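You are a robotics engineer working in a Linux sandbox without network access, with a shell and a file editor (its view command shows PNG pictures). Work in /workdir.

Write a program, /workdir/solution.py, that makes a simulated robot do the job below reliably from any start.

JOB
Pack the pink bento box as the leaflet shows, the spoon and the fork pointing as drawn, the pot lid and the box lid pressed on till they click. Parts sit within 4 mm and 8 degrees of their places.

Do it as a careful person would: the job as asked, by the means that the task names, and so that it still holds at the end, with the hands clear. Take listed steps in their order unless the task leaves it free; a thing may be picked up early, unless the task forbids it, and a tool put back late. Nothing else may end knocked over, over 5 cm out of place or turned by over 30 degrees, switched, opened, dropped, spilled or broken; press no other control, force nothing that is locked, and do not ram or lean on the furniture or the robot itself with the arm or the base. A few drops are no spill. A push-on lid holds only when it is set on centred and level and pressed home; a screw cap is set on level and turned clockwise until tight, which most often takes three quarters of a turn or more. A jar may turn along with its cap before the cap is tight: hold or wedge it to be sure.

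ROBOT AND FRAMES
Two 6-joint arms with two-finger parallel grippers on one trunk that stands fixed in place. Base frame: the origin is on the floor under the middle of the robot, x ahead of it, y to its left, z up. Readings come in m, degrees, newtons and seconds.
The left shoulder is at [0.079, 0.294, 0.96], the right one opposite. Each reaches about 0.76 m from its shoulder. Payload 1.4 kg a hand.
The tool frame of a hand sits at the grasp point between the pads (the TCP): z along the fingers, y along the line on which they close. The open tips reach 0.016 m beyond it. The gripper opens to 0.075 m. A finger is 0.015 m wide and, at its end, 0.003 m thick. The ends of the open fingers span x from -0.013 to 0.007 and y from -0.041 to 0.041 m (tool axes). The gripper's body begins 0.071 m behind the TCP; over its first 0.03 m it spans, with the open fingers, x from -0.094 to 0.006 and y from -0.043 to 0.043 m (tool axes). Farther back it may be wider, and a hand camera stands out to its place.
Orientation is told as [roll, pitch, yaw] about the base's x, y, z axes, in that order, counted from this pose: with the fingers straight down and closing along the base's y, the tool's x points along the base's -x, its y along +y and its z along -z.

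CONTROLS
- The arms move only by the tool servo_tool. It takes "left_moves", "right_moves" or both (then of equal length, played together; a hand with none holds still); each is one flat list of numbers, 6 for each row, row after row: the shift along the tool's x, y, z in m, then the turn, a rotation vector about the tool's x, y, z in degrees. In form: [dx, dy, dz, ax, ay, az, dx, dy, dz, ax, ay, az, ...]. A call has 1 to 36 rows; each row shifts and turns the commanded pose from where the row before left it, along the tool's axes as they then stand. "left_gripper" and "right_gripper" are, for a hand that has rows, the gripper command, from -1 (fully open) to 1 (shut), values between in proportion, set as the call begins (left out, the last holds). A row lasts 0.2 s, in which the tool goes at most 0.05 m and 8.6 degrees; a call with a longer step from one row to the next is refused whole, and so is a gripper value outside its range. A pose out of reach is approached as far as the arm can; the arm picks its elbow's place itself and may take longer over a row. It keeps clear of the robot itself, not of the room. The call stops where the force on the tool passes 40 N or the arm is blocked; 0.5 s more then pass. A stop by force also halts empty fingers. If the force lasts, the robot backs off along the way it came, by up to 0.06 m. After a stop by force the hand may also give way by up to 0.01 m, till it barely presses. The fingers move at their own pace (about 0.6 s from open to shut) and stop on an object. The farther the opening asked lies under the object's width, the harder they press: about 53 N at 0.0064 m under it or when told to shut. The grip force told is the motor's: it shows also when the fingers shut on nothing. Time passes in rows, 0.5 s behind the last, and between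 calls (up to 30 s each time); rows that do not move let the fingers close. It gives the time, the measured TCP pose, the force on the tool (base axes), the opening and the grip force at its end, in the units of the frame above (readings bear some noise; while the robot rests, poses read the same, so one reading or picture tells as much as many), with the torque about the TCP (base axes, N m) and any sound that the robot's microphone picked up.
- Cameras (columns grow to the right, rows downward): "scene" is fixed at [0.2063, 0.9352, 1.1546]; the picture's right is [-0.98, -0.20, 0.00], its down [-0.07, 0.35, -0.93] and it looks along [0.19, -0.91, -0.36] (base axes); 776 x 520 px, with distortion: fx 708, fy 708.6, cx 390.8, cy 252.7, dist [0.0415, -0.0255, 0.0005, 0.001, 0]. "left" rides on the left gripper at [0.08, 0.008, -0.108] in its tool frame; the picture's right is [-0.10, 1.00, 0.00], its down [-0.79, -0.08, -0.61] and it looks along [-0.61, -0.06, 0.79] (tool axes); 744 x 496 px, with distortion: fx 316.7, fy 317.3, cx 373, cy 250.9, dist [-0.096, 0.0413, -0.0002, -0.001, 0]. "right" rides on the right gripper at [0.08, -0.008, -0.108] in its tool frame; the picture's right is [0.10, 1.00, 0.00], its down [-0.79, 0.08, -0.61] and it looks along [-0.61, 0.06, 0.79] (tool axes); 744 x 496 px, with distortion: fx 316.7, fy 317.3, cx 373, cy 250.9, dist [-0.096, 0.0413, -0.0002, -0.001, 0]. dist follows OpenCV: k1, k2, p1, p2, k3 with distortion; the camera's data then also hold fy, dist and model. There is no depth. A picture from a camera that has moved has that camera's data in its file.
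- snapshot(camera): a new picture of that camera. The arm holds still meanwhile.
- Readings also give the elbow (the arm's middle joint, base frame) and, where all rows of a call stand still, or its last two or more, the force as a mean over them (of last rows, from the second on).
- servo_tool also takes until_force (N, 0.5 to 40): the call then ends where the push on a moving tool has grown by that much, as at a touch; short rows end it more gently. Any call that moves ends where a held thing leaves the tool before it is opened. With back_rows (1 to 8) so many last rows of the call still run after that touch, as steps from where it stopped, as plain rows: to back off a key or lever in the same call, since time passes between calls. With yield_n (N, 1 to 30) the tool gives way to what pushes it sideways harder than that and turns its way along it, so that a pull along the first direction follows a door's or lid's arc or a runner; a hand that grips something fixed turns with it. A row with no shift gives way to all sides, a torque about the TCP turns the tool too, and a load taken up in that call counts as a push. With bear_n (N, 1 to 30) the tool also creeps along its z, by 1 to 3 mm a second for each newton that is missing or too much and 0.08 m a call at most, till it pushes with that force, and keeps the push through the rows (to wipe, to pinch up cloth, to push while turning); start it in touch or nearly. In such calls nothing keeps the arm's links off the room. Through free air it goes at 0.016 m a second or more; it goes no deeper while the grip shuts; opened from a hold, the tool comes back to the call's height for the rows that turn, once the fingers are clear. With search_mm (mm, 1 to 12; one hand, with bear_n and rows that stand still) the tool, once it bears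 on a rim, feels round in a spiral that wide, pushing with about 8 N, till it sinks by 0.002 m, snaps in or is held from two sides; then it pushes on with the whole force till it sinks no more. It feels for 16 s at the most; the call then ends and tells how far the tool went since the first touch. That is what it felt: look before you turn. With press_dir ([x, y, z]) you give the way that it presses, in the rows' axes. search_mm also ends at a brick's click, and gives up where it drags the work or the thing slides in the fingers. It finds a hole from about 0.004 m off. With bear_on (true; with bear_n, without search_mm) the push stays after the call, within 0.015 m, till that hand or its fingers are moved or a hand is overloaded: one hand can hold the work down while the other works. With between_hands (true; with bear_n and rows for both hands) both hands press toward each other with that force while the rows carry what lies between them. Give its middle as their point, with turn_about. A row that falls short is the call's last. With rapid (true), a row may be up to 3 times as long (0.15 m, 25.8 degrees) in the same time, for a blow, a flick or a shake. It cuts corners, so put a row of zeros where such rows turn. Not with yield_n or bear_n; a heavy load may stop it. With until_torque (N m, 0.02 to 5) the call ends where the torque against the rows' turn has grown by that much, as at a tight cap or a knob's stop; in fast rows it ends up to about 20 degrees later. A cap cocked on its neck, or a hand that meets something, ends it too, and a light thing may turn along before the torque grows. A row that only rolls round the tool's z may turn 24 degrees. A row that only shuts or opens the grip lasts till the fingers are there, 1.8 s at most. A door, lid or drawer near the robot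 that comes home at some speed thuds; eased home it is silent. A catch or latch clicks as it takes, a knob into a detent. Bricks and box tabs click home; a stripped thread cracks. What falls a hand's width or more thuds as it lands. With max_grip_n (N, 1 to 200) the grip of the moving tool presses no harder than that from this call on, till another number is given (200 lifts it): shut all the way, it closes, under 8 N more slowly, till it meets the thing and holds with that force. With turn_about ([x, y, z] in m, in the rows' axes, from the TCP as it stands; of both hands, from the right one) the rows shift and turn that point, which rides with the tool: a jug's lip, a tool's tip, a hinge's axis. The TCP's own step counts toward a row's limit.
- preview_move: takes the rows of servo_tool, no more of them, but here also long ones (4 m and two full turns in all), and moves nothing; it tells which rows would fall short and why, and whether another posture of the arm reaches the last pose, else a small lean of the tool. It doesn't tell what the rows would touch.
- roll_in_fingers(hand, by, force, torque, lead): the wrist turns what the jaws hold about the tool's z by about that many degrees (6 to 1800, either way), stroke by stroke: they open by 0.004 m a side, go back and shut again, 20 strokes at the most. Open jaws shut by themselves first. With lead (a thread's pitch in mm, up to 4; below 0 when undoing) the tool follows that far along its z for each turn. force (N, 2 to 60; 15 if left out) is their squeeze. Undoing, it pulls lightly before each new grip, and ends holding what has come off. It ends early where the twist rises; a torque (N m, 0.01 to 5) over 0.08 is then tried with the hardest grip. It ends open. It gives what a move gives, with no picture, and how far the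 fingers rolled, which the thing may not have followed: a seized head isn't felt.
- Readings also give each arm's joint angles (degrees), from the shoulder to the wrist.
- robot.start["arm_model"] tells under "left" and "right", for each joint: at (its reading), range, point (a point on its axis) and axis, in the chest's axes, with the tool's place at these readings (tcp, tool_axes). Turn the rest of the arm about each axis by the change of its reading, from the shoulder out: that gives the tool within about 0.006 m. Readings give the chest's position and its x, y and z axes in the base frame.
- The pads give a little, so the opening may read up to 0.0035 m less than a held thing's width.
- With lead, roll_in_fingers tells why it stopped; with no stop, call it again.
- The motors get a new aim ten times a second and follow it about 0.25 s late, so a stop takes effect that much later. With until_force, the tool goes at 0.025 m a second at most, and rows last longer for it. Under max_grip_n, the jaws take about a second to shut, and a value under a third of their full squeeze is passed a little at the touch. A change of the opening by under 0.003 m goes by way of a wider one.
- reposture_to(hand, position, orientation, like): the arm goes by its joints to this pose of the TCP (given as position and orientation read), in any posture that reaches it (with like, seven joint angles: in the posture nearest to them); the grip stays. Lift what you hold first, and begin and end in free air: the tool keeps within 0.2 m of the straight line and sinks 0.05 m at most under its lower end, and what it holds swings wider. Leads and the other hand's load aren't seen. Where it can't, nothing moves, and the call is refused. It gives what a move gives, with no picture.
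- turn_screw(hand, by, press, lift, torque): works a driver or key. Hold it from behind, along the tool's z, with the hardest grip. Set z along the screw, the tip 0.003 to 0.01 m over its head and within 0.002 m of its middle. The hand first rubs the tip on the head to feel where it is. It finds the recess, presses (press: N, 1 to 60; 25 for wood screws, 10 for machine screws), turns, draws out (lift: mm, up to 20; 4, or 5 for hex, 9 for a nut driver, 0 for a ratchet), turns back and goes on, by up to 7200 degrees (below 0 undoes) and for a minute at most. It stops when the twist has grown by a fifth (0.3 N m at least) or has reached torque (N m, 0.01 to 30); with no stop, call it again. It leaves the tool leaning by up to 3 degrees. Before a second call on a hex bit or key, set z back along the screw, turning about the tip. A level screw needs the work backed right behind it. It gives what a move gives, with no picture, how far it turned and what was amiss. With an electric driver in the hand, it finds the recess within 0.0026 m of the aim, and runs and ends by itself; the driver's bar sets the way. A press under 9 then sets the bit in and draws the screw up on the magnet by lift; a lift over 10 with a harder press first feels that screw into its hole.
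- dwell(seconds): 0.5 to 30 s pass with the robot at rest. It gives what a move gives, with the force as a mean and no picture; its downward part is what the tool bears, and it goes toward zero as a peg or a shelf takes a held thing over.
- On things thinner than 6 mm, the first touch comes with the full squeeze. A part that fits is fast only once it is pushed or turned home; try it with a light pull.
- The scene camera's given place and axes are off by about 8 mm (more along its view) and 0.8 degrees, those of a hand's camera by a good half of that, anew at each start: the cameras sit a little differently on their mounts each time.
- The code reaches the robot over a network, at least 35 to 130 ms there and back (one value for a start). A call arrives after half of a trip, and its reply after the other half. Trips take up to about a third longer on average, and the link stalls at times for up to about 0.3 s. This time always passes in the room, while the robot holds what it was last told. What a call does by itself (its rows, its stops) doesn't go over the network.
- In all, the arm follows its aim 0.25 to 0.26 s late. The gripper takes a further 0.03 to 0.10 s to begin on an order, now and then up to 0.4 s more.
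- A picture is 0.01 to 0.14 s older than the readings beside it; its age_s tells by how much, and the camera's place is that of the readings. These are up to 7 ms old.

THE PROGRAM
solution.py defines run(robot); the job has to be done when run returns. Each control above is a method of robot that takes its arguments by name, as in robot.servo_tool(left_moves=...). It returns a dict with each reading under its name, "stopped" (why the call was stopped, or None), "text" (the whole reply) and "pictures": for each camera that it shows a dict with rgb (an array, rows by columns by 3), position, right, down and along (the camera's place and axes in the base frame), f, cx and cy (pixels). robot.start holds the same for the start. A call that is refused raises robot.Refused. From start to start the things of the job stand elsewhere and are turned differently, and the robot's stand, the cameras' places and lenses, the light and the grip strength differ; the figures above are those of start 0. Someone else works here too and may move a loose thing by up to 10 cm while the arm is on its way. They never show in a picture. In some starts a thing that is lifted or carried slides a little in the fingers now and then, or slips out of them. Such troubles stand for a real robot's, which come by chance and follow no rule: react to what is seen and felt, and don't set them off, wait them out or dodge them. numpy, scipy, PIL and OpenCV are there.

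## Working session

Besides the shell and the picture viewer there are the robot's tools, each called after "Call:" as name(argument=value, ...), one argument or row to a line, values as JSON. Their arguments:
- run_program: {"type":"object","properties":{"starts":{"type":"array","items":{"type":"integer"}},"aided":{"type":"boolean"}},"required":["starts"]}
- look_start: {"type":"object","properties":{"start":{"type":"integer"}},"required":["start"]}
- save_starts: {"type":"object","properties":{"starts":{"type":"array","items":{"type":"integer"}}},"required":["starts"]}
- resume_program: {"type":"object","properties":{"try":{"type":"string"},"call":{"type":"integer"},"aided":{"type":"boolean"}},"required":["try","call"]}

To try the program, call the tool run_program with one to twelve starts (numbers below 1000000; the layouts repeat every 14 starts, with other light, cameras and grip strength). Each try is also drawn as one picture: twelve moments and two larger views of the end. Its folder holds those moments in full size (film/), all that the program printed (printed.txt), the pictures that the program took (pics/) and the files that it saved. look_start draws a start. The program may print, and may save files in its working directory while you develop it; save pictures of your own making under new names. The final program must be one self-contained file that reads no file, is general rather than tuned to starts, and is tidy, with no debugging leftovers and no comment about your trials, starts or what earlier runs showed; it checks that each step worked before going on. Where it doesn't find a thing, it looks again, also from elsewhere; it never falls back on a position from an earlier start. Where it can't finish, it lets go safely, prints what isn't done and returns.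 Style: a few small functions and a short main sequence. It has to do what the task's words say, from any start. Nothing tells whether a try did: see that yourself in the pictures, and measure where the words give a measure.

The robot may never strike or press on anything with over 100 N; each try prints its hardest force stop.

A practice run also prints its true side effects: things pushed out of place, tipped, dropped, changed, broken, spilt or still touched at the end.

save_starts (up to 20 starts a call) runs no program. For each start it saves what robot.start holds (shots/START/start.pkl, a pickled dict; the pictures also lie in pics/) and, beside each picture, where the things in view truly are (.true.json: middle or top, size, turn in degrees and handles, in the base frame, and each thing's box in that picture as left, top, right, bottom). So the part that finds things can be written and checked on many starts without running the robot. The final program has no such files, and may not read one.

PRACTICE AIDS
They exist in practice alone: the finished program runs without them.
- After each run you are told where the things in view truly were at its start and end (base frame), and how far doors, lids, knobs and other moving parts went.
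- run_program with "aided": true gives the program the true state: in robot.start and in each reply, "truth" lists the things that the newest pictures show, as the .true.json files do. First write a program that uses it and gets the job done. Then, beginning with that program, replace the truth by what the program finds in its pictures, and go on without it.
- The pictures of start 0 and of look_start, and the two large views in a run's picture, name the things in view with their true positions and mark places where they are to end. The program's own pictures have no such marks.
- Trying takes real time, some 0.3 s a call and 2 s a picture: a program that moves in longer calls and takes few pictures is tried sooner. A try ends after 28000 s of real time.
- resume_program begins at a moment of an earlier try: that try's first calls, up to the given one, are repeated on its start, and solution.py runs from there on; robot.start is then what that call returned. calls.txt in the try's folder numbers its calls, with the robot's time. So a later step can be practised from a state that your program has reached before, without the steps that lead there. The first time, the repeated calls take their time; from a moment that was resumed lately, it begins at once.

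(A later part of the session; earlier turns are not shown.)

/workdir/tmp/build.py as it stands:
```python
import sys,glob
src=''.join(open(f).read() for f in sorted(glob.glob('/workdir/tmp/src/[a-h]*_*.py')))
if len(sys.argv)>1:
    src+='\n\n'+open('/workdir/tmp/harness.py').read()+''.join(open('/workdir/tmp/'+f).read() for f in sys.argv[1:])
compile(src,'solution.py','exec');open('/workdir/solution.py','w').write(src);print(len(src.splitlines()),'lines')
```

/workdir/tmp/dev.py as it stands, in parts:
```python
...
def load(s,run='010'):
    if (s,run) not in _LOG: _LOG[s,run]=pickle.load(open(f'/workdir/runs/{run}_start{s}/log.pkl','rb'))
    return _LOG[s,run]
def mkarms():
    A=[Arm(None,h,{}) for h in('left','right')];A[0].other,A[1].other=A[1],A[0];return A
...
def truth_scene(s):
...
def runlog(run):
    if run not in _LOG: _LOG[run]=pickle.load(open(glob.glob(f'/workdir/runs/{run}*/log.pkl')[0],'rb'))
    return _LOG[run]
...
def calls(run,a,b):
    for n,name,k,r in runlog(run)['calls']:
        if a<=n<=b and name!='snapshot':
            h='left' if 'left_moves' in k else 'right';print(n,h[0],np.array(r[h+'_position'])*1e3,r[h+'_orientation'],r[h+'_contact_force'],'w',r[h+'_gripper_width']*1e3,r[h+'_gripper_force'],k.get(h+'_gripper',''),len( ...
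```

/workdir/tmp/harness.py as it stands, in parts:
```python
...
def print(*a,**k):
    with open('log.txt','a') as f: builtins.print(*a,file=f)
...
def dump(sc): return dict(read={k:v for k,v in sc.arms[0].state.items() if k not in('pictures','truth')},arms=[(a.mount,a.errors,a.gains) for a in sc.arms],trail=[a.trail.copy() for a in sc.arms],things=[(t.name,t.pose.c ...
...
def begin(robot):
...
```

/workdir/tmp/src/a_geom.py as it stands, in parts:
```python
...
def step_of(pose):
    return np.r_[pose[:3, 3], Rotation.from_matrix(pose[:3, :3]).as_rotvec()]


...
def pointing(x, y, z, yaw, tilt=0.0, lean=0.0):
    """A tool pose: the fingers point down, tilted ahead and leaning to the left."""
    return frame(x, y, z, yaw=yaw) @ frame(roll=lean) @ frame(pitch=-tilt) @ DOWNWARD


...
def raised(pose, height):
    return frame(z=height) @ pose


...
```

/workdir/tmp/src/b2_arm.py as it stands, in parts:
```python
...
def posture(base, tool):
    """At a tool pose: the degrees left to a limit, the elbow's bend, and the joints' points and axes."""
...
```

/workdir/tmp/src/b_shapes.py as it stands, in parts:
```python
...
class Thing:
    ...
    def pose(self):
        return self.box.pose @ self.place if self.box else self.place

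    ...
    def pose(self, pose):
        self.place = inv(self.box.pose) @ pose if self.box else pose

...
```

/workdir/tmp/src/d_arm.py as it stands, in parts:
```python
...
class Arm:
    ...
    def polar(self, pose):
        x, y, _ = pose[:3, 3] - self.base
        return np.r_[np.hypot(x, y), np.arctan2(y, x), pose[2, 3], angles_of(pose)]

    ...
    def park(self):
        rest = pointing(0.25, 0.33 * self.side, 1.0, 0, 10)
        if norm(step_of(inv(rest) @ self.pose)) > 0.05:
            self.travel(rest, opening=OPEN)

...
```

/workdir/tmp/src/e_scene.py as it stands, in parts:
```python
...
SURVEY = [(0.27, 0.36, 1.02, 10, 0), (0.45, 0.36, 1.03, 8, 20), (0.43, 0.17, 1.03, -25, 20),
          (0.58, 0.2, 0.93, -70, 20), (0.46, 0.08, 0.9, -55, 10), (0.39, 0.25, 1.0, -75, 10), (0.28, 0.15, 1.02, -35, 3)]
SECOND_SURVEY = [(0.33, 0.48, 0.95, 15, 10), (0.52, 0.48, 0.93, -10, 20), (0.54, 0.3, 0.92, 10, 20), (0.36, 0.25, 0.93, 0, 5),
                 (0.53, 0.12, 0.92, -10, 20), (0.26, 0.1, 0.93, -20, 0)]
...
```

```bash
cd /workdir/tmp; cat > q.py <<'EOF'
from dev import *
calls('024_start39',268,279)
print();calls('024_start35',24,29)
for c in runlog('024_start35')['calls']:
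    if c[0]==27: print(c[3]['text'])
EOF
python q.py; L(){ grep -v "!! stops so far" /workdir/runs/024_start$1/log.txt | awk "/== step $2 /,/== step $(($2+1)) /" | cut -c1-${3:-200}; }; echo "#36"; L 36 8 | head -42
```

```text
268 l [444.7 -24.2 842.9] [-12.5, -43.7, -20.6] [-0.3, -1.0, 0.3] w 56.800000000000004 0.0 -0.4933333333333334 9 
270 l [453.  -18.8 818.5] [-12.3, -43.9, -19.6] [-0.8, 0.1, 0.7] w 56.800000000000004 0.0  2 
271 l [454.  -19.7 807. ] [-12.4, -44.2, -19.5] [1.0, -0.7, 1.0] w 56.800000000000004 0.1  2 
272 l [455.  -20.1 793.1] [-12.5, -44.2, -19.5] [0.1, -0.1, 1.1] w 56.800000000000004 0.1  2 
274 l [454.7 -21.1 792.3] [-12.5, -44.5, -19.7] [-1.7, 2.2, 5.0] w 56.800000000000004 0.0  2 
275 l [454.8 -21.4 792.2] [-12.6, -44.5, -19.7] [-1.5, 1.2, 6.6] w 56.800000000000004 0.0  2 
276 l [456.9 -23.6 793.9] [-13.0, -45.2, -19.8] [-1.4, 1.2, 6.0] w 0.1 39.5 1.0 2 
277 l [456.1 -24.5 795.3] [-13.3, -45.2, -19.8] [-0.3, 0.0, 1.8] w 56.0 0.1 -0.4933333333333334 2 
278 l [454.9 -21.9 851. ] [-12.8, -44.7, -19.8] [-0.2, 0.5, -0.8] w 56.0 0.1  3 
279 l [370.2  25.9 881.2] [-1.6, -5.7, -38.1] [-2.0, 1.5, -1.2] w 74.89999999999999 0.1 -1.0 9 

25 r [ 431.7 -169.9 1030.4] [-0.4, -20.3, 24.6] [0.1, -1.4, 0.0] w 75.1 0.1 -1.0 11 
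27 r [ 600.8 -194.8  872.1] [-4.9, -22.2, 72.4] [-5.4, -0.7, -1.4] w 75.1 0.1 -1.0 36 stopped in row 28 (right hand): the arm was blocked; the commanded pose is now the measured one
29 r [453.4 -78.9 914. ] [0.7, -10.2, 55.3] [-2.7, -1.1, -0.6] w 75.1 0.1 -1.0 20 
time: 47.7
left_position: [0.25, 0.3286, 1.0017]
left_orientation: [0.1, -9.9, -0.2]
left_contact_force: [0.1, -0.8, 0.2]
left_ft_torque: [-0.01, -0.04, -0.01]
left_gripper_width: 0.0747
left_gripper_force: 0.0
left_joint angles: [-7.9, -16.8, 0.0, 113.0, 74.0, 88.7, -8.0]
left_elbow: [0.0028, 0.2955, 1.2103]
right_position: [0.6008, -0.1948, 0.8721]
right_orientation: [-4.9, -22.2, 72.4]
right_contact_force: [-5.4, -0.7, -1.4]
right_ft_torque: [-0.01, -0.01, 0.01]
right_gripper_width: 0.0751
right_gripper_force: 0.1
right_joint angles: [9.7, 65.7, 0.0, 27.8, 71.4, 72.8, -59.5]
right_elbow: [0.3157, -0.255, 1.0695]
right joints allow a turn about the tool's z of: [0.0, -50.0]
chest position: [-0.0002, -0.0002, 0.9601]
chest axes: [[1.0, -0.0001, 0.0001], [0.0001, 1.0, 0.0], [-0.0001, 0.0, 1.0]]
stops so far: 1
stopped in row 28 (right hand): the arm was blocked; the commanded pose is now the measured one
#36
== step 8 pot lid call 378 t=573 cpu=134
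  plan pot lid left 0.4 [ 232.  224.  766. -120.   15.    0.] b139 -> 2.1 [354. -29. 786. -90.  16.  -0.] b73 
   [381] fit pot lid 0.93/1.00 moved [2.6 0.6 1.9 0.0 -0.1 1.2] true [2.2 2.7 1.9 0.0 -0.1 0.0] tilt 0
   [387] fit pot lid 0.84/1.00 moved [-0.3 -0.3 -0.0 0.0 -0.1 1.1] true [2.0 2.4 1.9 0.1 -0.1 -0.0] tilt 0
Trying again: the pot lid was not gripped.
   [396] fit pot lid 0.95/1.00 moved [-0.8 -0.6 0.3 0.0 0.0 -0.1] true [1.1 1.8 0.3 0.0 0.0 -0.0] tilt 0
  plan pot lid right 1.0 [231. 217. 766.  80.  20.   0.] b40 -> 1.9 [354. -37. 786.  90.  19.   0.] b91 
   [400] fit pot lid 0.98/1.00 moved [-2.0 1.3 1.5 0.1 -0.0 -0.3] true [-0.9 3.1 1.5 0.1 -0.0 0.0] tilt 0
   [407] fit pot lid 0.99/1.00 moved [1.1 -0.4 1.6 0.2 -0.0 -0.9] true [0.2 2.7 3.1 0.2 -0.0 -0.0] tilt 0
   [410] gripped w 32.4 slid [6.2 0.0 2.6 0.0 1.3 0.0]
   [417] fit box 0.00/0.00 moved [0.0 -0.0 0.0 -0.0 0.0 -0.0] true [-0.3 -1.4 1.0 0.7 -0.1 0.3] tilt 0
   [417] look 0.87,0.88,0.88/0.93 [-2.8 0.0 -3.1 -0.1 -1.1 0.0] true [121.9 -253.6 -18.0] yaw -0.0 tilt 0 off [121.1 -255.8 -12.3 -1.9 0.1 -10.2] F [0.1 0.9 -0.7] w 32.4
Trying again: the box is not where it was.
   [423] fit box 0.00/0.00 moved [0.0 -0.0 0.0 -0.0 0.0 -0.0] true [-0.3 -1.4 1.0 0.7 -0.1 0.3] tilt 0
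   [423] look 0.88,0.89,0.89/0.93 [0.1 -0.0 -0.1 -0.0 0.1 0.0] true [121.9 -253.6 -17.0] yaw -0.0 tilt 0 off [121.2 -255.6 -11.9 -1.8 0.1 -10.2] F [0.4 2.7 0.4] w 32.4
Trying again: the box is not where it was.
   [429] fit box 0.00/0.00 moved [0.0 -0.0 0.0 -0.0 0.0 -0.0] true [-0.3 -1.4 1.0 0.7 -0.1 0.3] tilt 0
   [429] look 0.88,0.89,0.89/0.93 [-0.1 0.1 0.1 0.0 -0.0 -0.0] true [123.9 -249.6 -18.0] yaw -0.0 tilt 1 off [122.5 -251.7 -12.2 -0.8 -0.1 -10.2] F [0.2 0.3 -0.7] w 32.4
Trying again: the box is not where it was.
   [435] fit box 0.00/0.00 moved [0.0 -0.0 0.0 -0.0 0.0 -0.0] true [-0.3 -1.4 1.0 0.7 -0.1 0.3] tilt 0
   [435] look 0.90,0.89,0.89/0.93 [0.1 -0.0 -0.2 -0.0 0.1 -0.0] true [124.9 -245.6 -17.0] yaw 0.0 tilt 1 off [123.4 -247.7 -10.8 0.0 -0.3 -10.1] F [0.4 -0.9 -1.4] w 32.4
Trying again: the box is not where it was.
Trying again: the pot lid does not get to its place.
   [441] look 0.88,0.89,0.89/0.93 [-0.0 -0.0 0.0 0.0 -0.0 -0.0] true [2.9 -0.4 4.4 0.2 1.0 -0.0] tilt 2 off [-11.1 143.8 6.4 -0.9 0.4 -0.1] F [0.0 -0.3 0.1] w 32.4
   [443] go z25.0 x0.0 off [-11.2 144.2 6.6 -0.9 0.4 -0.1] F [0.3 0.7 -0.5] w 32.4
   [444] go z25.0 x0.0 off [-2.0 1.2 28.2 -0.3 -0.5 -0.2] F [1.4 2.9 -0.5] w 32.4
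   [445] go z25.0 x0.0 off [-1.1 -1.1 25.9 0.0 0.2 -0.0] F [-0.3 0.9 0.1] w 32.4
   [446] look 0.72,0.87,0.87/1.00 [0.4 -0.0 -0.9 0.0 0.6 0.0] SLID true [2.3 -1.4 3.6 0.2 0.6 -0.0] tilt 1 off [-1.2 -2.0 26.6 -0.5 0.3 -0.0] F [-0.3 0.9 0.1] w 32.4
   [447] go z19.0 x0.0 off [0.1 0.5 19.4 -0.1 -0.1 -0.0] F [-0.6 -0.2 0.8] w 32.4
   [448] go z13.0 off [0.1 1.1 14.1 0.3 0.0 -0.1] F [-0.2 -0.4 0.7] w 32.4
   [449] go z8.0 off [-1.0 -1.0 7.2 -0.3 0.2 0.2] F [-0.7 0.1 -0.2] w 32.4
   [450] goT z2.0 off [0.4 0.0 2.6 0.2 -0.0 -0.0] F [0.9 0.8 0.5] w 32.4
   [456] fit box 0.82/0.93 moved [0.1 0.5 -0.0 -0.5 -0.3 -0.3] true [-0.3 -0.9 -0.0 -0.5 -0.3 -0.0] tilt 0
   [458] fit box 0.82/0.93 moved [0.2 0.0 -0.1 -0.5 -0.4 -0.1] true [-0.0 -0.9 -0.1 -0.5 -0.4 -0.1] tilt 0
   [458] INSPECT r roll 0.62/0.81 [-1.6 -2.4]=[-1.6 -2.4 0.0]; roll 0.54/0.77 [1.2 1.6]=[1.4 1.4 0.0]; roll 0.67/0.69 [0.9 0.2]=[1.4 -0.4 0.0]; roll 0.55/0.92 [-0.8 -1.7]=[-0.6 -2.6 0.0]; pot 0.77/1.0
   [461] fit pot lid 0.98/1.00 moved [-3.5 1.9 1.6 -0.0 0.0 0.4] true [-0.2 0.5 1.6 -0.0 0.0 -0.0] tilt 0
  plan pot lid right 0.1 [237.  64. 766.  80.  15.   0.] b89 -> 1.7 [354. -37. 784. 100.  16.   0.] b87 
   [464] fit pot lid 1.00/1.00 moved [3.4 -0.7 2.1 -0.1 0.0 0.3] true [3.2 -0.3 2.1 -0.1 0.0 -0.0] tilt 0
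   [468] fit pot lid 0.98/1.00 moved [0.3 -1.2 0.1 -0.0 -0.1 -0.5] true [3.5 -1.4 2.2 -0.1 -0.1 0.0] tilt 0
   [471] gripped w 32.0 slid [1.4 0.0 1.2 0.0 0.1 0.0]
   [475] fit box 0.90/0.91 moved [-0.6 -1.6 -0.4 -0.2 -0.3 0.3] true [-0.7 -2.5 -0.5 -0.7 -0.7 0.2] tilt 0
   [475] look 0.86,0.86,0.85/0.91 [-0.0 0.0 -1.2 -0.0 -0.6 0.0] true [1.1 0.4 57.0] yaw -0.0 tilt 0 off [1.2 0.5 57.5 -0.2 0.2 -0.4] F [0.3 -0.1 2.0] w 32.0
```

```bash
cd /workdir/tmp; L(){ grep -v "!! stops so far" /workdir/runs/024_start$1/log.txt | awk "/== step $2 /,/== step $(($2+1)) /" | cut -c1-${3:-200}; }; echo "#41"; L 41 10 | head -20;  L 41 12 | grep -v " go z" | tail -22; echo "#35"; L 35 0 | head -44
```

```text
#41
== step 10 deck call 518 t=826 cpu=151
  plan deck right 0.1 [ 339. -202.  771.   93.   20.    0.] b117 -> 0.7 [392.   8. 808.  -1.  19.   1.] b72 
   [521] fit deck 1.00/0.59 moved [1.0 -4.2 2.2 0.3 -0.6 -0.2] true [-1.0 -2.4 2.2 0.3 -0.6 0.6] tilt 0
   [525] fit deck 1.00/0.53 moved [-0.4 -0.7 -0.6 0.2 -0.0 -0.0] true [-1.4 -3.1 1.6 0.5 -0.6 0.6] tilt 0
   [528] gripped w 5.1 slid [0.7 0.0 0.5 0.0 0.1 0.0]
Trying again: the deck slipped out.
   [530] !! stopped in row 2 (right hand): the held thing left the tool; the commanded pose is now the measured one stopped in row 2 (right hand): the held thing left the tool; the commanded pose is n
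   [533] fit box 0.85/0.93 moved [-0.0 2.1 0.2 0.4 -0.5 -0.3] true [2.5 3.0 0.2 0.4 -0.5 0.2] tilt 0
   [535] fit box 0.84/0.93 moved [0.3 0.3 0.2 0.6 -0.5 0.1] true [2.7 3.3 0.2 0.6 -0.5 0.3] tilt 0
   [535] INSPECT l roll 0.56/0.75 [1.4 -1.8]=[1.9 -1.8 0.0]; roll 0.68/0.81 [-1.3 1.6]=[-0.1 1.0 0.0]; roll 0.71/0.91 [1.0 1.1]=[0.9 1.5 0.0]; roll 0.75/0.68 [0.1 -0.1]=[0.9 0.3 0.0]; cup 0.02/0.68 -=
   [538] fit deck 1.00/0.97 moved [0.4 3.7 2.3 0.4 -0.3 -0.1] true [-1.7 -0.7 2.3 0.4 -0.3 0.6] tilt 0
  plan deck left 0.6 [ 341. -192.  771.  -87.   30.    0.] b47 -> 0.8 [390.   7. 808.  -1.  29.  -1.] b89 
   [541] fit deck 1.00/0.60 moved [-2.8 2.2 4.7 0.6 0.5 -0.6] true [-4.5 1.4 4.7 0.6 0.5 -0.0] tilt 0
   [545] fit deck 1.00/0.80 moved [1.3 -2.0 -1.2 0.4 0.0 0.4] true [-3.2 -0.6 3.5 1.0 0.5 0.3] tilt 0
   [548] gripped w 5.0 slid [2.0 0.0 0.3 0.0 0.3 -0.0]
   [552] fit box 0.77/0.30 moved [-7.5 0.5 0.7 -0.1 0.2 -0.1] true [-4.8 3.7 0.8 0.5 -0.3 0.2] tilt 0
   [552] look 0.72,0.72,0.73/0.82 [0.0 -0.0 -1.1 -0.0 -0.3 0.1] true [5.1 -119.9 44.0] yaw -1.0 tilt 1 off [10.4 -122.1 48.5 0.6 -0.2 -0.8] F [0.4 -0.2 0.6] w 5.0
   [553] go z49.0 off [-1.7 -2.8 49.1 0.1 -0.0 0.3] F [0.5 0.8 -0.2] w 5.0
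   [554] fit box 0.00/0.00 moved [0.0 0.0 0.0 -0.0 -0.0 0.0] true [-4.8 3.7 0.8 0.5 -0.3 0.2] tilt 0
   [554] look 0.69,0.68,0.69/0.82 [-0.0 0.1 0.0 0.1 -0.0 -0.1] true [-8.9 -3.2 47.0] yaw 0.0 tilt 0 off [-1.8 -2.9 49.1 0.2 0.0 0.3] F [0.5 0.8 -0.2] w 5.0
   [652] INSPECT l fork 0.73/0.95 [2.0 0.1]=[2.0 1.1 0.5]; spoon 0.92/0.99 [3.9 1.0]=[3.9 1.2 0.5]
  SHIFT spoon [3.9 1.0]
   [655] fit box 0.95/0.52 moved [0.7 -1.1 1.9 -1.0 -0.2 -0.0] true [1.5 1.1 1.8 -0.1 -0.7 0.6] tilt 0
   [659] fit box 0.90/0.52 moved [-1.6 0.4 -0.4 -0.5 -0.1 -0.3] true [-0.1 1.5 1.4 -0.6 -0.8 0.3] tilt 0
   [662] gripped w 13.4 slid [-0.9 0.0 0.2 -0.0 0.1 -0.0]
   [663] goT z2.0 off [3.7 -0.4 0.5 0.3 -0.1 0.4] F [-1.1 -0.8 -1.3] w 13.4
   [664] goT z2.0 off [3.8 -0.5 0.5 0.2 -0.2 0.3] F [-1.4 -0.4 -0.4] w 13.4
   [665] goT z2.0 off [3.3 0.1 0.5 0.3 -0.2 0.3] F [-0.9 -0.7 -1.0] w 13.4
   [666] goT z2.0 off [3.2 -0.5 1.1 -0.0 -0.2 0.3] F [0.4 1.7 0.3] w 13.4
   [667] goT z2.0 off [3.2 0.6 1.8 0.5 -0.3 0.2] F [-1.3 -0.9 -0.1] w 13.4
   [673] fit box 0.85/0.93 moved [2.4 -0.8 -0.2 -0.1 0.0 0.4] true [2.3 0.7 1.3 -0.7 -0.8 0.8] tilt 0
   [673] INSPECT r fork 0.64/0.97 [2.3 1.0]=[2.0 0.1 0.5]; spoon 0.72/0.92 [3.5 0.6]=[3.9 1.2 0.5]
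  SHIFT spoon [3.5 0.6]
   [675] fit box 0.97/0.61 moved [-0.7 1.6 -0.4 0.3 -0.2 -0.4] true [1.5 2.3 0.8 -0.4 -1.0 0.4] tilt 0
   [679] fit box 0.94/0.49 moved [-0.5 -0.5 0.3 0.1 -0.1 0.1] true [1.0 1.8 1.1 -0.3 -1.1 0.5] tilt 0
   [682] gripped w 13.2 slid [1.7 -0.0 0.4 0.0 0.3 0.0]
   [683] goT z2.0 off [1.0 1.2 0.8 0.3 -0.4 -0.0] F [-2.6 -2.3 -1.1] w 13.2
   [684] goT z2.0 off [-0.2 -0.0 1.5 0.1 0.0 -0.1] F [0.2 1.5 -0.2] w 13.2
   [690] fit box 0.85/0.92 moved [1.1 -1.1 0.3 -0.4 0.4 0.2] true [2.1 0.6 1.4 -0.6 -0.7 0.6] tilt 0
   [690] INSPECT r fork 0.65/0.97 [2.2 1.2]=[2.0 1.1 0.5]; spoon 0.70/0.87 [-0.6 0.2]=[1.0 0.1 0.5]
  END spoon [1.0 0.1 0.5] yaw 0.0 tilt 0
== step 13 lid call 689 t=1102 cpu=192
#35
== step 0 long divider call 64 t=128 cpu=87
  plan long divider right 0.1 [416.  34. 784.  55.  20.   0.] b72 -> 0.0 [ 400. -106.  788.   90.   20.    0.] b97 
   [66] fit long divider 0.53/0.97 moved [4.2 -1.5 -4.7 0.1 0.5 -0.6] true [5.4 -3.0 -4.7 0.1 0.5 -1.4] tilt 0
   [66] fit long divider 0.52/0.96 moved [-3.0 -0.3 -4.8 0.1 0.4 0.7] true [5.6 -3.1 -4.8 0.1 0.4 -1.3] tilt 0
   [66] fit long divider 0.00/0.71 moved [0.0 -0.0 0.0 0.0 0.0 0.0] true [108.1 51.1 0.0 0.0 0.0 -26.0] tilt 0
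   [66] fit long divider 0.06/0.54 moved [-1.7 -5.5 0.2 0.0 0.0 2.4] true [76.2 -96.6 0.2 0.0 -0.0 -89.6] tilt 0
   [69] fit long divider 0.55/1.00 moved [0.0 1.2 -0.0 0.6 -0.0 0.5] true [5.4 -1.8 -4.7 0.7 0.5 -0.8] tilt 0
   [69] fit long divider 0.61/0.92 moved [5.7 0.3 -1.1 1.8 0.1 0.6] true [29.5 -1.2 -5.7 1.8 0.1 -1.4] tilt 0
   [69] fit long divider 0.43/0.81 moved [0.4 -1.8 -0.5 0.6 0.0 1.6] true [-25.2 -1.4 -5.2 0.6 0.0 -0.4] tilt 0
   [69] fit long divider 0.06/0.33 moved [0.0 4.8 0.1 -0.0 -0.0 1.5] true [67.7 28.8 -4.6 -0.0 -0.0 5.5] tilt 0
   [74] fit long divider 0.40/0.92 moved [0.0 1.7 -0.0 0.1 -0.0 0.3] true [5.5 -0.1 -4.6 0.8 0.5 -0.5] tilt 0
   [74] fit long divider 0.00/0.32 moved [0.0 0.0 0.0 0.0 0.0 0.0] true [28.0 -19.3 -4.7 0.0 0.0 -2.0] tilt 0
   [74] fit long divider 0.00/0.40 moved [0.0 0.0 0.0 -0.0 -0.0 -0.0] true [27.8 20.0 -4.7 -0.0 -0.0 4.0] tilt 0
Trying again: the long divider is not where it was.
   [78] fit long divider 0.88/1.00 moved [-5.5 -1.0 -0.8 -0.9 0.0 0.1] true [-0.1 -2.7 -0.8 -0.9 0.0 -0.8] tilt 0
  plan long divider left 0.3 [ 452.   83.  784. -125.   20.    0.] b70 -> 0.3 [400. -44. 788. -90.  20.   0.] b68 
   [80] fit long divider 0.66/0.95 moved [1.3 0.1 0.1 -0.1 0.1 0.3] true [1.2 -2.6 0.1 -0.1 0.1 -0.5] tilt 0
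   [82] fit long divider 0.71/0.94 moved [-0.0 3.5 -0.0 2.8 0.0 -0.9] true [1.3 1.0 0.1 2.7 0.1 -1.4] tilt 0
   [86] fit long divider 0.46/0.91 moved [0.0 -1.5 -0.0 -0.0 -0.0 0.4] true [1.2 -0.5 0.0 2.7 0.1 -1.1] tilt 0
   [86] fit long divider 0.01/0.68 moved [-0.7 -5.2 -1.0 0.0 -0.0 1.3] true [-8.9 134.8 -0.9 0.0 -0.0 35.3] tilt 0
   [86] fit long divider 0.02/0.61 moved [2.9 4.3 -0.2 0.0 0.0 2.6] true [-10.1 23.5 -0.1 0.0 0.0 -5.4] tilt 0
   [86] fit long divider 0.00/0.50 moved [0.0 0.0 0.0 0.0 0.0 0.0] true [-21.4 -33.9 0.1 0.0 0.0 22.0] tilt 0
   [89] gripped w 2.0 slid [-0.3 0.0 0.6 -0.0 -0.1 -0.0]
   [93] fit box 0.86/0.95 moved [1.4 5.6 0.9 0.8 0.2 0.2] true [-1.6 2.6 0.9 0.8 0.2 0.2] tilt 0
   [93] look 0.83,0.85,0.85/0.40 [-1.9 -0.0 -0.5 -0.1 -0.5 -0.3] true [-3.0 -5.0 73.0] yaw 25.0 tilt 1 off [-4.7 -3.4 74.7 0.1 0.0 25.0] F [-1.3 1.4 -0.1] w 2.0
   [94] go z64.0 yaw25.0 off [-1.5 -0.0 63.8 -0.2 0.3 25.3] F [0.8 -0.7 -0.2] w 2.0
   [95] go z58.0 yaw25.0 off [0.6 0.6 58.6 0.1 0.1 24.9] F [0.4 -0.4 -0.3] w 2.0
   [96] go z48.0 yaw25.0 off [1.3 -0.2 46.3 -0.2 -0.2 24.9] F [1.0 -0.1 0.7] w 2.0
   [97] goT z47.0 yaw10.0 off [4.0 0.2 43.8 -0.3 -0.2 10.0] F [-2.7 3.0 -0.7] w 2.0
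   [98] goT z47.0 off [3.5 0.1 45.7 -0.5 0.0 -0.0] F [0.1 -0.9 -0.1] w 2.0
   [99] go z48.0 x0.0 y0.1 off [3.9 -0.1 46.0 -0.4 -0.2 0.0] F [-0.6 0.1 0.0] w 2.0
   [100] fit box 0.81/0.91 moved [-1.4 -1.0 1.1 0.1 -0.4 -0.1] true [-3.0 1.6 2.0 1.0 -0.2 0.0] tilt 0
   [100] look 0.40,0.46,0.39/0.38 [-0.0 0.0 0.0 -0.0 0.0 -0.0] true [6.0 1.0 44.0] yaw 0.0 tilt 0 off [5.6 1.1 44.8 -0.5 0.2 0.1] F [-0.6 0.1 0.0] w 2.0
   [101] go z43.0 x0.0 y1.1 off [-0.0 1.9 44.4 0.0 0.5 -0.1] F [-0.8 -0.6 -0.3] w 2.0
   [102] go z39.0 x0.0 y1.9 off [-1.3 2.6 39.0 0.1 0.1 0.1] F [-2.8 2.1 -0.4] w 2.0
   [103] goT z26.0 yaw0.0 x0.0 y2.6 off [-1.4 3.6 35.1 0.1 0.2 -0.0] F [-2.1 1.1 7.2] w 2.0
   [104] goT z26.0 yaw0.0 x1.5 y3.6 off [-0.6 4.9 35.5 0.2 0.2 -0.0] F [0.3 0.7 5.7] w 2.0
   [105] goT z26.0 yaw0.0 x-1.5 y4.9 off [-2.3 3.3 35.3 0.1 0.2 0.2] F [-3.7 2.0 4.4] w 2.0
   [106] goT z26.0 yaw1.2 x0.0 y3.3 off [-1.2 5.0 35.0 0.1 0.1 1.0] F [0.6 0.6 7.8] w 2.0
   [107] goT z26.0 yaw-1.2 x0.0 y5.0 off [-2.9 3.5 35.1 0.3 0.4 -0.2] F [-3.9 2.9 4.8] w 2.0
   [108] goT z26.0 yaw0.0 x3.0 y3.5 off [-1.6 5.2 35.7 0.3 0.5 -0.0] F [0.6 -0.3 8.1] w 2.0
   [109] goT z26.0 yaw0.0 x-3.0 y5.2 off [-4.9 5.0 35.4 0.1 0.3 0.2] F [-2.8 3.1 1.6] w 2.0
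   [110] fit box 0.79/0.90 moved [-1.2 3.5 -1.6 -0.1 -0.1 0.1] true [-3.1 1.2 0.5 0.9 -0.3 -0.9] tilt 0
   [110] look 0.42,0.47,0.44/0.27 [1.6 0.0 0.4 0.1 0.5 0.3] true [-4.0 0.1 36.0] yaw -1.0 tilt 1 off [-3.5 -0.3 35.8 -0.3 0.5 -0.1] F [-2.8 3.1 1.6] w 2.0
```

```bash
cd /workdir/tmp; cat > q.py <<'EOF'
from dev import *
for n,name,k,r in runlog('024_start36')['calls']:
    if (379<=n<=393 or 397<=n<=418 or 442<=n<=445) and name!='snapshot':
        h='left' if 'left_moves' in k else 'right';print(n,h[0],np.array(r[h+'_position'])*1e3,r[h+'_orientation'],r[h+'_contact_force'],r[h+'_joint angles'],round(r[h+'_gripper_width']*1e3,1),len(k[h+'_moves'])//6,[l for l in r['text'].split('\n') if 'allow' in l or not l.startswith(('time','left','right','chest'))])
A=mkarms()
for p in SURVEY+SECOND_SURVEY:
    q=posture(A[0].base,pointing(*p));print(p,round(q.slack),round(q.bend))
print(pickle.load(open('/workdir/shots/0/start.pkl','rb'))['arm_model']['right'])
EOF
python q.py; grep -c "goT z26" /workdir/runs/024*/log.txt;  grep -c "goT z-3.5" /workdir/runs/024*/log.txt
```

```text
380 l [231.2 222.6 823.9] [-1.5, -13.4, -119.1] [0.3, -0.4, 0.3] [25.7, -5.6, 0.0, 146.8, 41.2, 76.7, -93.8] 57.0 20 ["left joints allow a turn about the tool's z of: [20.0, -230.0]"]
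382 l [234.5 225.2 802. ] [-1.0, -13.8, -119.2] [0.2, 0.2, 0.7] [24.1, -1.1, 0.0, 149.1, 34.3, 76.3, -95.4] 56.9 2 ["left joints allow a turn about the tool's z of: [0.0, -220.0]"]
383 l [234.3 224.9 802. ] [-1.0, -13.8, -119.3] [0.1, -0.7, 0.1] [24.2, -1.1, 0.0, 149.2, 34.3, 76.3, -95.4] 55.9 2 ["left joints allow a turn about the tool's z of: [0.0, -220.0]"]
384 l [234.2 224.9 802. ] [-1.1, -13.8, -119.3] [0.2, -0.6, -0.2] [24.2, -1.1, 0.0, 149.2, 34.3, 76.3, -95.4] 55.9 1 ["left joints allow a turn about the tool's z of: [0.0, -220.0]"]
385 l [234.3 225.  799.9] [-0.7, -14.0, -119.5] [-1.0, -0.4, 0.9] [24.1, -1.0, 0.0, 149.7, 33.4, 76.2, -95.7] 55.9 2 ["left joints allow a turn about the tool's z of: [0.0, -220.0]"]
386 l [233.8 225.1 799.5] [-0.8, -14.0, -119.5] [0.6, -0.3, 0.1] [24.1, -0.8, 0.0, 149.7, 33.4, 76.2, -95.7] 55.9 1 ["left joints allow a turn about the tool's z of: [0.0, -220.0]"]
388 l [233.8 225.5 797.7] [-1.2, -14.0, -119.3] [-1.0, 0.5, 0.6] [24.1, -0.2, 0.0, 149.6, 33.1, 76.2, -95.7] 55.9 2 ["left joints allow a turn about the tool's z of: [0.0, -220.0]"]
389 l [236.3 223.7 799.3] [-0.2, -14.0, -119.8] [-0.7, 0.3, 1.8] [24.1, -0.7, 0.0, 149.7, 32.7, 76.1, -95.9] 55.9 2 ["left joints allow a turn about the tool's z of: [0.0, -220.0]"]
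390 l [235.8 224.5 798.4] [-0.5, -14.0, -119.4] [0.8, -0.3, 0.3] [24.0, -0.5, 0.0, 149.7, 32.7, 76.1, -95.7] 0.0 2 ["left joints allow a turn about the tool's z of: [20.0, -230.0]"]
391 l [235.6 224.1 798.4] [-0.5, -14.0, -119.5] [0.3, -0.6, 0.9] [24.1, -0.5, 0.0, 149.7, 32.7, 76.1, -95.7] 55.8 2 ["left joints allow a turn about the tool's z of: [0.0, -220.0]"]
392 l [238.3 223.3 892.8] [0.9, -14.4, -120.0] [-0.2, 0.1, -2.0] [23.6, -15.0, 0.0, 136.3, 59.4, 75.6, -96.4] 55.8 3 ["left joints allow a turn about the tool's z of: [20.0, -230.0]"]
393 l [238.5 223.6 892.8] [1.0, -14.4, -119.9] [-0.3, -0.3, -0.2] [23.5, -15.0, 0.0, 136.3, 59.4, 75.6, -96.4] 55.8 1 ["left joints allow a turn about the tool's z of: [20.0, -230.0]"]
397 l [247.3 329.9 996.1] [1.7, -8.1, 0.9] [-0.8, -0.5, -1.0] [-6.9, -15.9, 0.0, 113.8, 74.0, 90.9, -6.0] 75.0 12 ["left joints allow a turn about the tool's z of: [120.0, -130.0]"]
398 r [221.8 174.2 876.1] [2.2, -18.1, 77.9] [-1.2, -3.1, -0.7] [70.3, 48.6, 0.0, 58.9, 54.8, 85.5, -7.3] 55.8 35 ["right joints allow a turn about the tool's z of: [130.0, -110.0]"]
399 r [221.8 174.2 876.1] [2.2, -18.1, 77.9] [-0.6, -3.5, -1.0] [70.3, 48.6, 0.0, 58.9, 54.8, 85.5, -7.3] 55.8 1 ["right joints allow a turn about the tool's z of: [130.0, -110.0]"]
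401 r [222.2 175.1 875.3] [2.2, -18.1, 77.9] [-1.3, -2.3, -0.4] [70.3, 48.8, 0.0, 58.6, 54.8, 85.5, -7.3] 55.8 4 ["right joints allow a turn about the tool's z of: [130.0, -110.0]"]
402 r [222.2 175.1 875.4] [2.2, -18.2, 77.9] [-0.7, -2.9, -0.2] [70.3, 48.8, 0.0, 58.6, 54.8, 85.5, -7.3] 55.8 1 ["right joints allow a turn about the tool's z of: [130.0, -110.0]"]
403 r [222.1 174.7 875.2] [2.2, -18.0, 77.9] [-1.9, -4.1, -0.5] [70.3, 48.9, 0.0, 58.6, 55.0, 85.5, -7.3] 55.8 4 ["right joints allow a turn about the tool's z of: [130.0, -110.0]"]
404 r [222.1 174.7 875.4] [2.2, -18.0, 77.9] [-1.3, -1.2, 0.1] [70.3, 48.8, 0.0, 58.6, 55.0, 85.5, -7.3] 55.8 1 ["right joints allow a turn about the tool's z of: [130.0, -110.0]"]
405 r [229.3 197.3 773.3] [2.4, -16.4, 77.8] [-2.5, -5.4, 0.8] [70.4, 63.6, 0.0, 54.3, 46.2, 85.5, -7.1] 55.8 4 ["right joints allow a turn about the tool's z of: [20.0, -10.0]"]
406 r [228.6 198.2 773.9] [2.4, -16.5, 77.9] [-0.3, -2.7, 0.4] [70.5, 63.5, 0.0, 54.2, 46.2, 85.6, -7.1] 55.8 1 ["right joints allow a turn about the tool's z of: [20.0, -10.0]"]
408 r [234.7 210.5 776. ] [1.9, -19.4, 78.4] [-1.2, -5.1, -0.3] [70.3, 64.0, 0.0, 53.2, 43.9, 85.4, -7.7] 55.8 2 ["right joints allow a turn about the tool's z of: [30.0, -20.0]"]
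409 r [233.5 211.9 772.9] [1.8, -19.8, 78.3] [1.6, 2.3, 0.5] [70.5, 64.0, 0.0, 54.0, 42.6, 85.5, -7.4] 55.8 2 ["right joints allow a turn about the tool's z of: [20.0, -20.0]"]
410 r [233.7 211.  769.2] [2.0, -19.4, 78.1] [0.8, 1.5, 1.6] [70.4, 64.6, 0.0, 53.6, 42.8, 85.5, -7.3] 32.4 2 ["right joints allow a turn about the tool's z of: [20.0, -20.0]"]
411 r [232.6 211.  769.4] [2.0, -19.5, 78.2] [-1.6, -4.3, -0.2] [70.5, 64.4, 0.0, 53.9, 42.6, 85.5, -7.2] 32.4 3 ["right joints allow a turn about the tool's z of: [30.0, -20.0]"]
412 r [233.4 211.2 769.7] [2.0, -19.5, 78.1] [0.4, -0.6, -0.6] [70.4, 64.4, 0.0, 53.9, 42.7, 85.5, -7.3] 32.4 1 ["right joints allow a turn about the tool's z of: [30.0, -20.0]"]
413 r [233.4 211.2 769.9] [2.0, -19.5, 78.1] [0.6, 0.6, -0.4] [70.4, 64.3, 0.0, 53.9, 42.6, 85.5, -7.3] 32.4 4 ["right joints allow a turn about the tool's z of: [30.0, -20.0]"]
414 r [233.4 211.2 769.9] [2.0, -19.5, 78.1] [-0.3, 0.6, 0.2] [70.4, 64.3, 0.0, 53.9, 42.6, 85.5, -7.3] 32.4 1 ["right joints allow a turn about the tool's z of: [30.0, -20.0]"]
415 r [233.4 211.2 769.9] [2.0, -19.5, 78.1] [1.2, 0.3, -1.1] [70.4, 64.3, 0.0, 53.9, 42.6, 85.5, -7.3] 32.4 26 ["right joints allow a turn about the tool's z of: [30.0, -20.0]"]
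416 r [233.4 211.2 770. ] [2.0, -19.6, 78.1] [0.1, 0.9, -0.7] [70.4, 64.3, 0.0, 53.9, 42.6, 85.5, -7.3] 32.4 1 ["right joints allow a turn about the tool's z of: [30.0, -20.0]"]
418 r [233.5 211.3 770.1] [2.0, -19.6, 78.1] [-0.2, -0.5, -0.6] [70.4, 64.3, 0.0, 53.9, 42.6, 85.5, -7.3] 32.4 3 ["right joints allow a turn about the tool's z of: [30.0, -20.0]"]
442 r [231.4 202.9 772.6] [2.2, -17.6, 78.1] [0.6, 1.5, -0.8] [70.4, 64.0, 0.0, 53.7, 45.1, 85.5, -7.4] 32.4 11 ["right joints allow a turn about the tool's z of: [130.0, -20.0]"]
443 r [231.3 203.3 772.8] [2.2, -17.6, 78.1] [0.3, 0.7, -0.5] [70.4, 64.0, 0.0, 53.7, 45.1, 85.5, -7.4] 32.4 1 ["right joints allow a turn about the tool's z of: [130.0, -20.0]"]
444 r [238.1  59.2 791.9] [1.8, -18.2, 78.1] [1.4, 2.9, -0.5] [62.5, 33.3, 0.0, 105.9, 23.7, 83.5, -14.8] 32.4 11 ["right joints allow a turn about the tool's z of: [140.0, -40.0]"]
445 r [239.1  56.8 789.7] [2.6, -18.4, 78.0] [-0.3, 0.9, 0.1] [61.9, 33.4, 0.0, 106.4, 23.2, 82.5, -15.5] 32.4 2 ["right joints allow a turn about the tool's z of: [140.0, -30.0]"]
(0.27, 0.36, 1.02, 10, 0) 1 83
(0.45, 0.36, 1.03, 8, 20) 15 56
(0.43, 0.17, 1.03, -25, 20) 15 57
(0.58, 0.2, 0.93, -70, 20) -16 0
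(0.46, 0.08, 0.9, -55, 10) 19 46
(0.39, 0.25, 1.0, -75, 10) 7 69
(0.28, 0.15, 1.02, -35, 3) 3 75
(0.33, 0.48, 0.95, 15, 10) 24 83
(0.52, 0.48, 0.93, -10, 20) 20 38
(0.54, 0.3, 0.92, 10, 20) 30 51
(0.36, 0.25, 0.93, 0, 5) 24 87
(0.53, 0.12, 0.92, -10, 20) 23 39
(0.26, 0.1, 0.93, -20, 0) 20 89
{'at': [-27.64, 5.23, 0.0, 101.19, 73.74, 90.86, -27.49], 'range': [[-148.0, 173.0], [-88.0, 118.0], [0.0, 0.0], [2.0, 175.0], [-88.0, 88.0], [2.0, 178.0], [-118.0, 118.0]], 'point': [[0.06, -0.3, -0.0409], [0.0777, -0.3093, 0.0], [0.0777, -0.3093, 0.0], [0.099, -0.3204, 0.2629], [0.3223, -0.4373, 0.2512], [0.357, -0.4556, 0.1771], [0.3217, -0.4377, 0.1419]], 'axis': [[0.0, 0.0, 1.0], [0.464, 0.8859, 0.0], [0.0, 0.0, 0.0], [0.464, 0.8859, 0.0], [0.464, 0.8859, 0.0], [-0.8859, 0.464, 0.0028], [-0.0094, -0.0119, -0.9999]], 'slides': [False, False, False, False, False, False, False], 'tcp': [0.2765, -0.4391, 0.0113], 'tool_axes': [[-1.0, 0.0027, 0.0094], [0.0026, 0.9999, -0.012], [-0.0094, -0.0119, -0.9999]]}
/workdir/runs/024_start35/log.txt:9
/workdir/runs/024_start36/log.txt:2
/workdir/runs/024_start37/log.txt:2
/workdir/runs/024_start38/log.txt:2
/workdir/runs/024_start39/log.txt:2
/workdir/runs/024_start40/log.txt:2
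/workdir/runs/024_start41/log.txt:2
/workdir/runs/024_start35/log.txt:0
/workdir/runs/024_start36/log.txt:2
/workdir/runs/024_start37/log.txt:0
/workdir/runs/024_start38/log.txt:0
/workdir/runs/024_start39/log.txt:0
/workdir/runs/024_start40/log.txt:0
/workdir/runs/024_start41/log.txt:2
```

```bash
cd /workdir/tmp; cat x6.py; head -c 2500 /workdir/runs/023_start29/log.txt; cat > q.py <<'EOF'
from dev import *
for s in range(14):
    sc=truth_scene(s);print(s,[(t.name,(t.pose[:2,3]*1e3).round().astype(int).tolist()) for t in sc.things if t.pose[0,3]<.3])
EOF
python q.py
```

```text
def run(robot):
    sc,ex=begin(robot);a=sc.arms[0]
    for y in (0.3,0.1,0.5):
      for yaw in (0,-45,-90,60):
        for tilt in (0,10,20,35):
            out=[]
            for x in (.36,.33,.31,.29,.27,.25,.23):
                P=[pointing(x,y,z,yaw,tilt) for z in (.9,.77)]
                if min(posture(a.base,p).slack for p in P)<1: out.append(f'{x}:lim');continue
                rows=[np.r_[s[:3],np.degrees(s[3:])] for s in (step_of(inv(p)@q) for p,q in zip([a.read_pose]+P,P))]
                r=robot.preview_move(left_moves=np.ravel(rows).tolist())
                if 'row 2' in r['text'].lower() or 'short' in r['text']: 
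                    out.append(f"{x}: {r['text'][:250]!r}" );
                    if 'no row' not in r['text'].lower(): break
            print(y,yaw,tilt,out)
    print(r)
0.3 0 0 []
0.3 0 10 ['0.23: "left hand would fall short: row 1, 2 (row 1: the arm would meet the robot\'s body; short by 0.006 m and 0.0 degrees; no clear posture reaches the last pose from here; it does with the tool turned by [-10.0, 11.0, -2.0] degrees about the base axes)"']
0.3 0 20 ['0.29: "left hand would fall short: row 2 (row 2: the arm would meet the robot\'s body; short by 0.016 m and 0.0 degrees; no clear posture reaches the last pose from here; it does with the tool turned by [-10.0, 11.0, -4.0] degrees about the base axes)"']
0.3 0 35 ['0.31: "left hand would fall short: row 2 (row 2: the arm would meet the robot\'s body; short by 0.051 m and 0.0 degrees; no clear posture reaches the last pose from here; it does with the tool turned by [-9.0, 11.0, -6.0] degrees about the base axes)"']
0.3 -45 0 []
0.3 -45 10 []
0.3 -45 20 ['0.25: "left hand would fall short: row 2 (row 2: the arm would meet the robot\'s body; short by 0.019 m and 0.0 degrees; no clear posture reaches the last pose from here; it does with the tool turned by [-10.0, 10.0, -5.0] degrees about the base axes)"']
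0.3 -45 35 ['0.27: "left hand would fall short: row 2 (row 2: the arm would meet the robot\'s body; short by 0.049 m and 0.0 degrees; no clear posture reaches the last pose from here; it does with the tool turned by [-9.0, 9.0, -9.0] degrees about the base axes)"']
0.3 -90 0 []
0.3 -90 10 []
0.3 -90 20 []
0.3 -90 35 ['0.23:lim']
0.3 60 0 []
0.3 60 10 []
0.3 60 20 ['0.23: "left hand would fall short: row 2 (row 2: the arm would meet the robot\'s body; short by 0.031 m and 0.0 degrees; no clear posture reaches the last pose from here; it does with the tool turned by [-13.0, 8.0, 0.0] degrees about the base axes)"']
0.3 60 35 ['0.25: "left hand would fall short: row 2 (row 2: the arm would meet the robot\'s body; short by 0.049 m and 0.0 degrees; no clear posture reaches the last pose from here; it does with the tool turned by [-13.0, 8.0, 0.0] degrees about the base axes)"']
0.1 0 0 []
0.1 0 10 []
0.1 0 20 ['0.29: "left hand would fall short: row 2 (row 2: the arm would meet the robot\'s body; short by 0.018 m and 0.0 degrees; no clear posture reaches the last pose from here; it does with the tool turned by [-10.0, 11.0, -4.0] degrees about the base axes)"']
0.1 0 35 ['0.31: "left hand would fall short: row 2 (row 2: the arm would meet the robot\'s body; short by 0.051 m and 0.0 degrees; no clear posture reaches the last pose from here; it does with the tool turned by [-9.00 []
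1 []
2 []
3 []
4 []
5 []
6 []
7 []
8 [('fork', [246, -396]), ('pot lid', [231, 219]), ('roll', [272, 66])]
9 []
10 []
11 [('cup', [282, -48]), ('roll', [249, 238]), ('roll', [275, 58])]
12 []
13 [('cup', [288, 39]), ('roll', [251, 196])]
```

```bash
cd /workdir/tmp; cat > x6.py <<'EOF'
def run(robot):
    global STAND_FRONT
    STAND_FRONT=-9
    sc,ex=begin(robot);a=sc.arms[0];rng=np.random.default_rng(0);out=[]
    sc.arms[1].park();a.park()
    while len(out)<900:
        x,y,yaw,tilt=rng.uniform(.19,.36),rng.uniform(-.3,.55),rng.uniform(-180,150),rng.uniform(0,58)
        P=[pointing(x,y,z,yaw,tilt) for z in (.885,.825,.765)]
        if min(posture(a.base,p).slack for p in P)<2: continue
        s,e=a.polar(a.pose),a.polar(P[0]);W=[pointing(a.base[0]+r*np.cos(t),a.base[1]+r*np.sin(t),*rest) for r,t,*rest in np.linspace(s,e,5)[1:-1]]
        W=[raised(w,.01) for w in W]+P
        rows=[np.r_[s[:3],np.degrees(s[3:])] for s in (step_of(inv(p)@q) for p,q in zip([a.read_pose]+W,W))]
        r=robot.preview_move(left_moves=np.ravel(rows).tolist())
        out.append((x,y,yaw,tilt,r['text']))
    print({k:v for k,v in r.items()})
    pickle.dump(out,open('prev.pkl','wb'))
EOF
python build.py x6.py
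```

```text
1635 lines
```

Call:
run_program(
  starts=[36],
  aided=true,
)

```text
start 36: the program ran to its end; ended at 55 s after 902 calls; force stops 0; side effects: none; picture: runs/025_start36/film.png
truly, at the start (base frame, m): pink bento box middle [0.372, -0.049, 0.774], turned 90.0 degrees; long white divider middle [0.634, 0.257, 0.763], turned -147.0 degrees; short teal divider middle [0.536, 0.167, 0.767], turned -90.0 degrees; rice roll middle [0.469, 0.144, 0.763], turned 160.0 degrees; rice roll middle [0.52, 0.08, 0.759], turned 78.0 degrees; rice roll middle [0.272, 0.066, 0.759], turned -39.0 degrees; rice roll middle [0.669, 0.352, 0.759], turned -8.0 degrees; yellow fluted cup middle [0.481, 0.448, 0.756], turned -83.0 degrees; cherry tomato middle [0.374, 0.08, 0.757], turned -175.0 degrees; white sauce pot middle [0.402, 0.427, 0.755], turned 144.0 degrees; cream cutlery deck middle [0.348, -0.267, 0.757], turned -90.0 degrees; blue baby spoon middle [0.348, -0.393, 0.755], turned -180.0 degrees; orange baby fork middle [0.246, -0.396, 0.751], turned -81.0 degrees; green pot lid middle [0.231, 0.219, 0.753], turned -125.0 degrees; teal bento lid middle [0.494, -0.267, 0.762], turned -90.0 degrees; yellow tray middle [0.421, -0.295, 0.751], turned -90.0 degrees
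truly, at the end (base frame, m): pink bento box middle [0.372, -0.049, 0.774], turned 90.0 degrees; long white divider middle [0.634, 0.257, 0.763], turned -147.0 degrees; short teal divider middle [0.536, 0.167, 0.767], turned -90.0 degrees; rice roll middle [0.469, 0.144, 0.763], turned 160.0 degrees; rice roll middle [0.52, 0.08, 0.759], turned 78.0 degrees; rice roll middle [0.272, 0.066, 0.759], turned -39.0 degrees; rice roll middle [0.669, 0.352, 0.759], turned -8.0 degrees; yellow fluted cup middle [0.481, 0.448, 0.756], turned -83.0 degrees; cherry tomato middle [0.374, 0.08, 0.757], turned -175.0 degrees; white sauce pot middle [0.402, 0.427, 0.755], turned 144.0 degrees; cream cutlery deck middle [0.348, -0.267, 0.757], turned -90.0 degrees; blue baby spoon middle [0.348, -0.393, 0.755], turned -180.0 degrees; orange baby fork middle [0.246, -0.396, 0.751], turned -81.0 degrees; green pot lid middle [0.231, 0.219, 0.753], turned -125.0 degrees; teal bento lid middle [0.494, -0.267, 0.762], turned -90.0 degrees; yellow tray middle [0.421, -0.295, 0.751], turned -90.0 degrees
```

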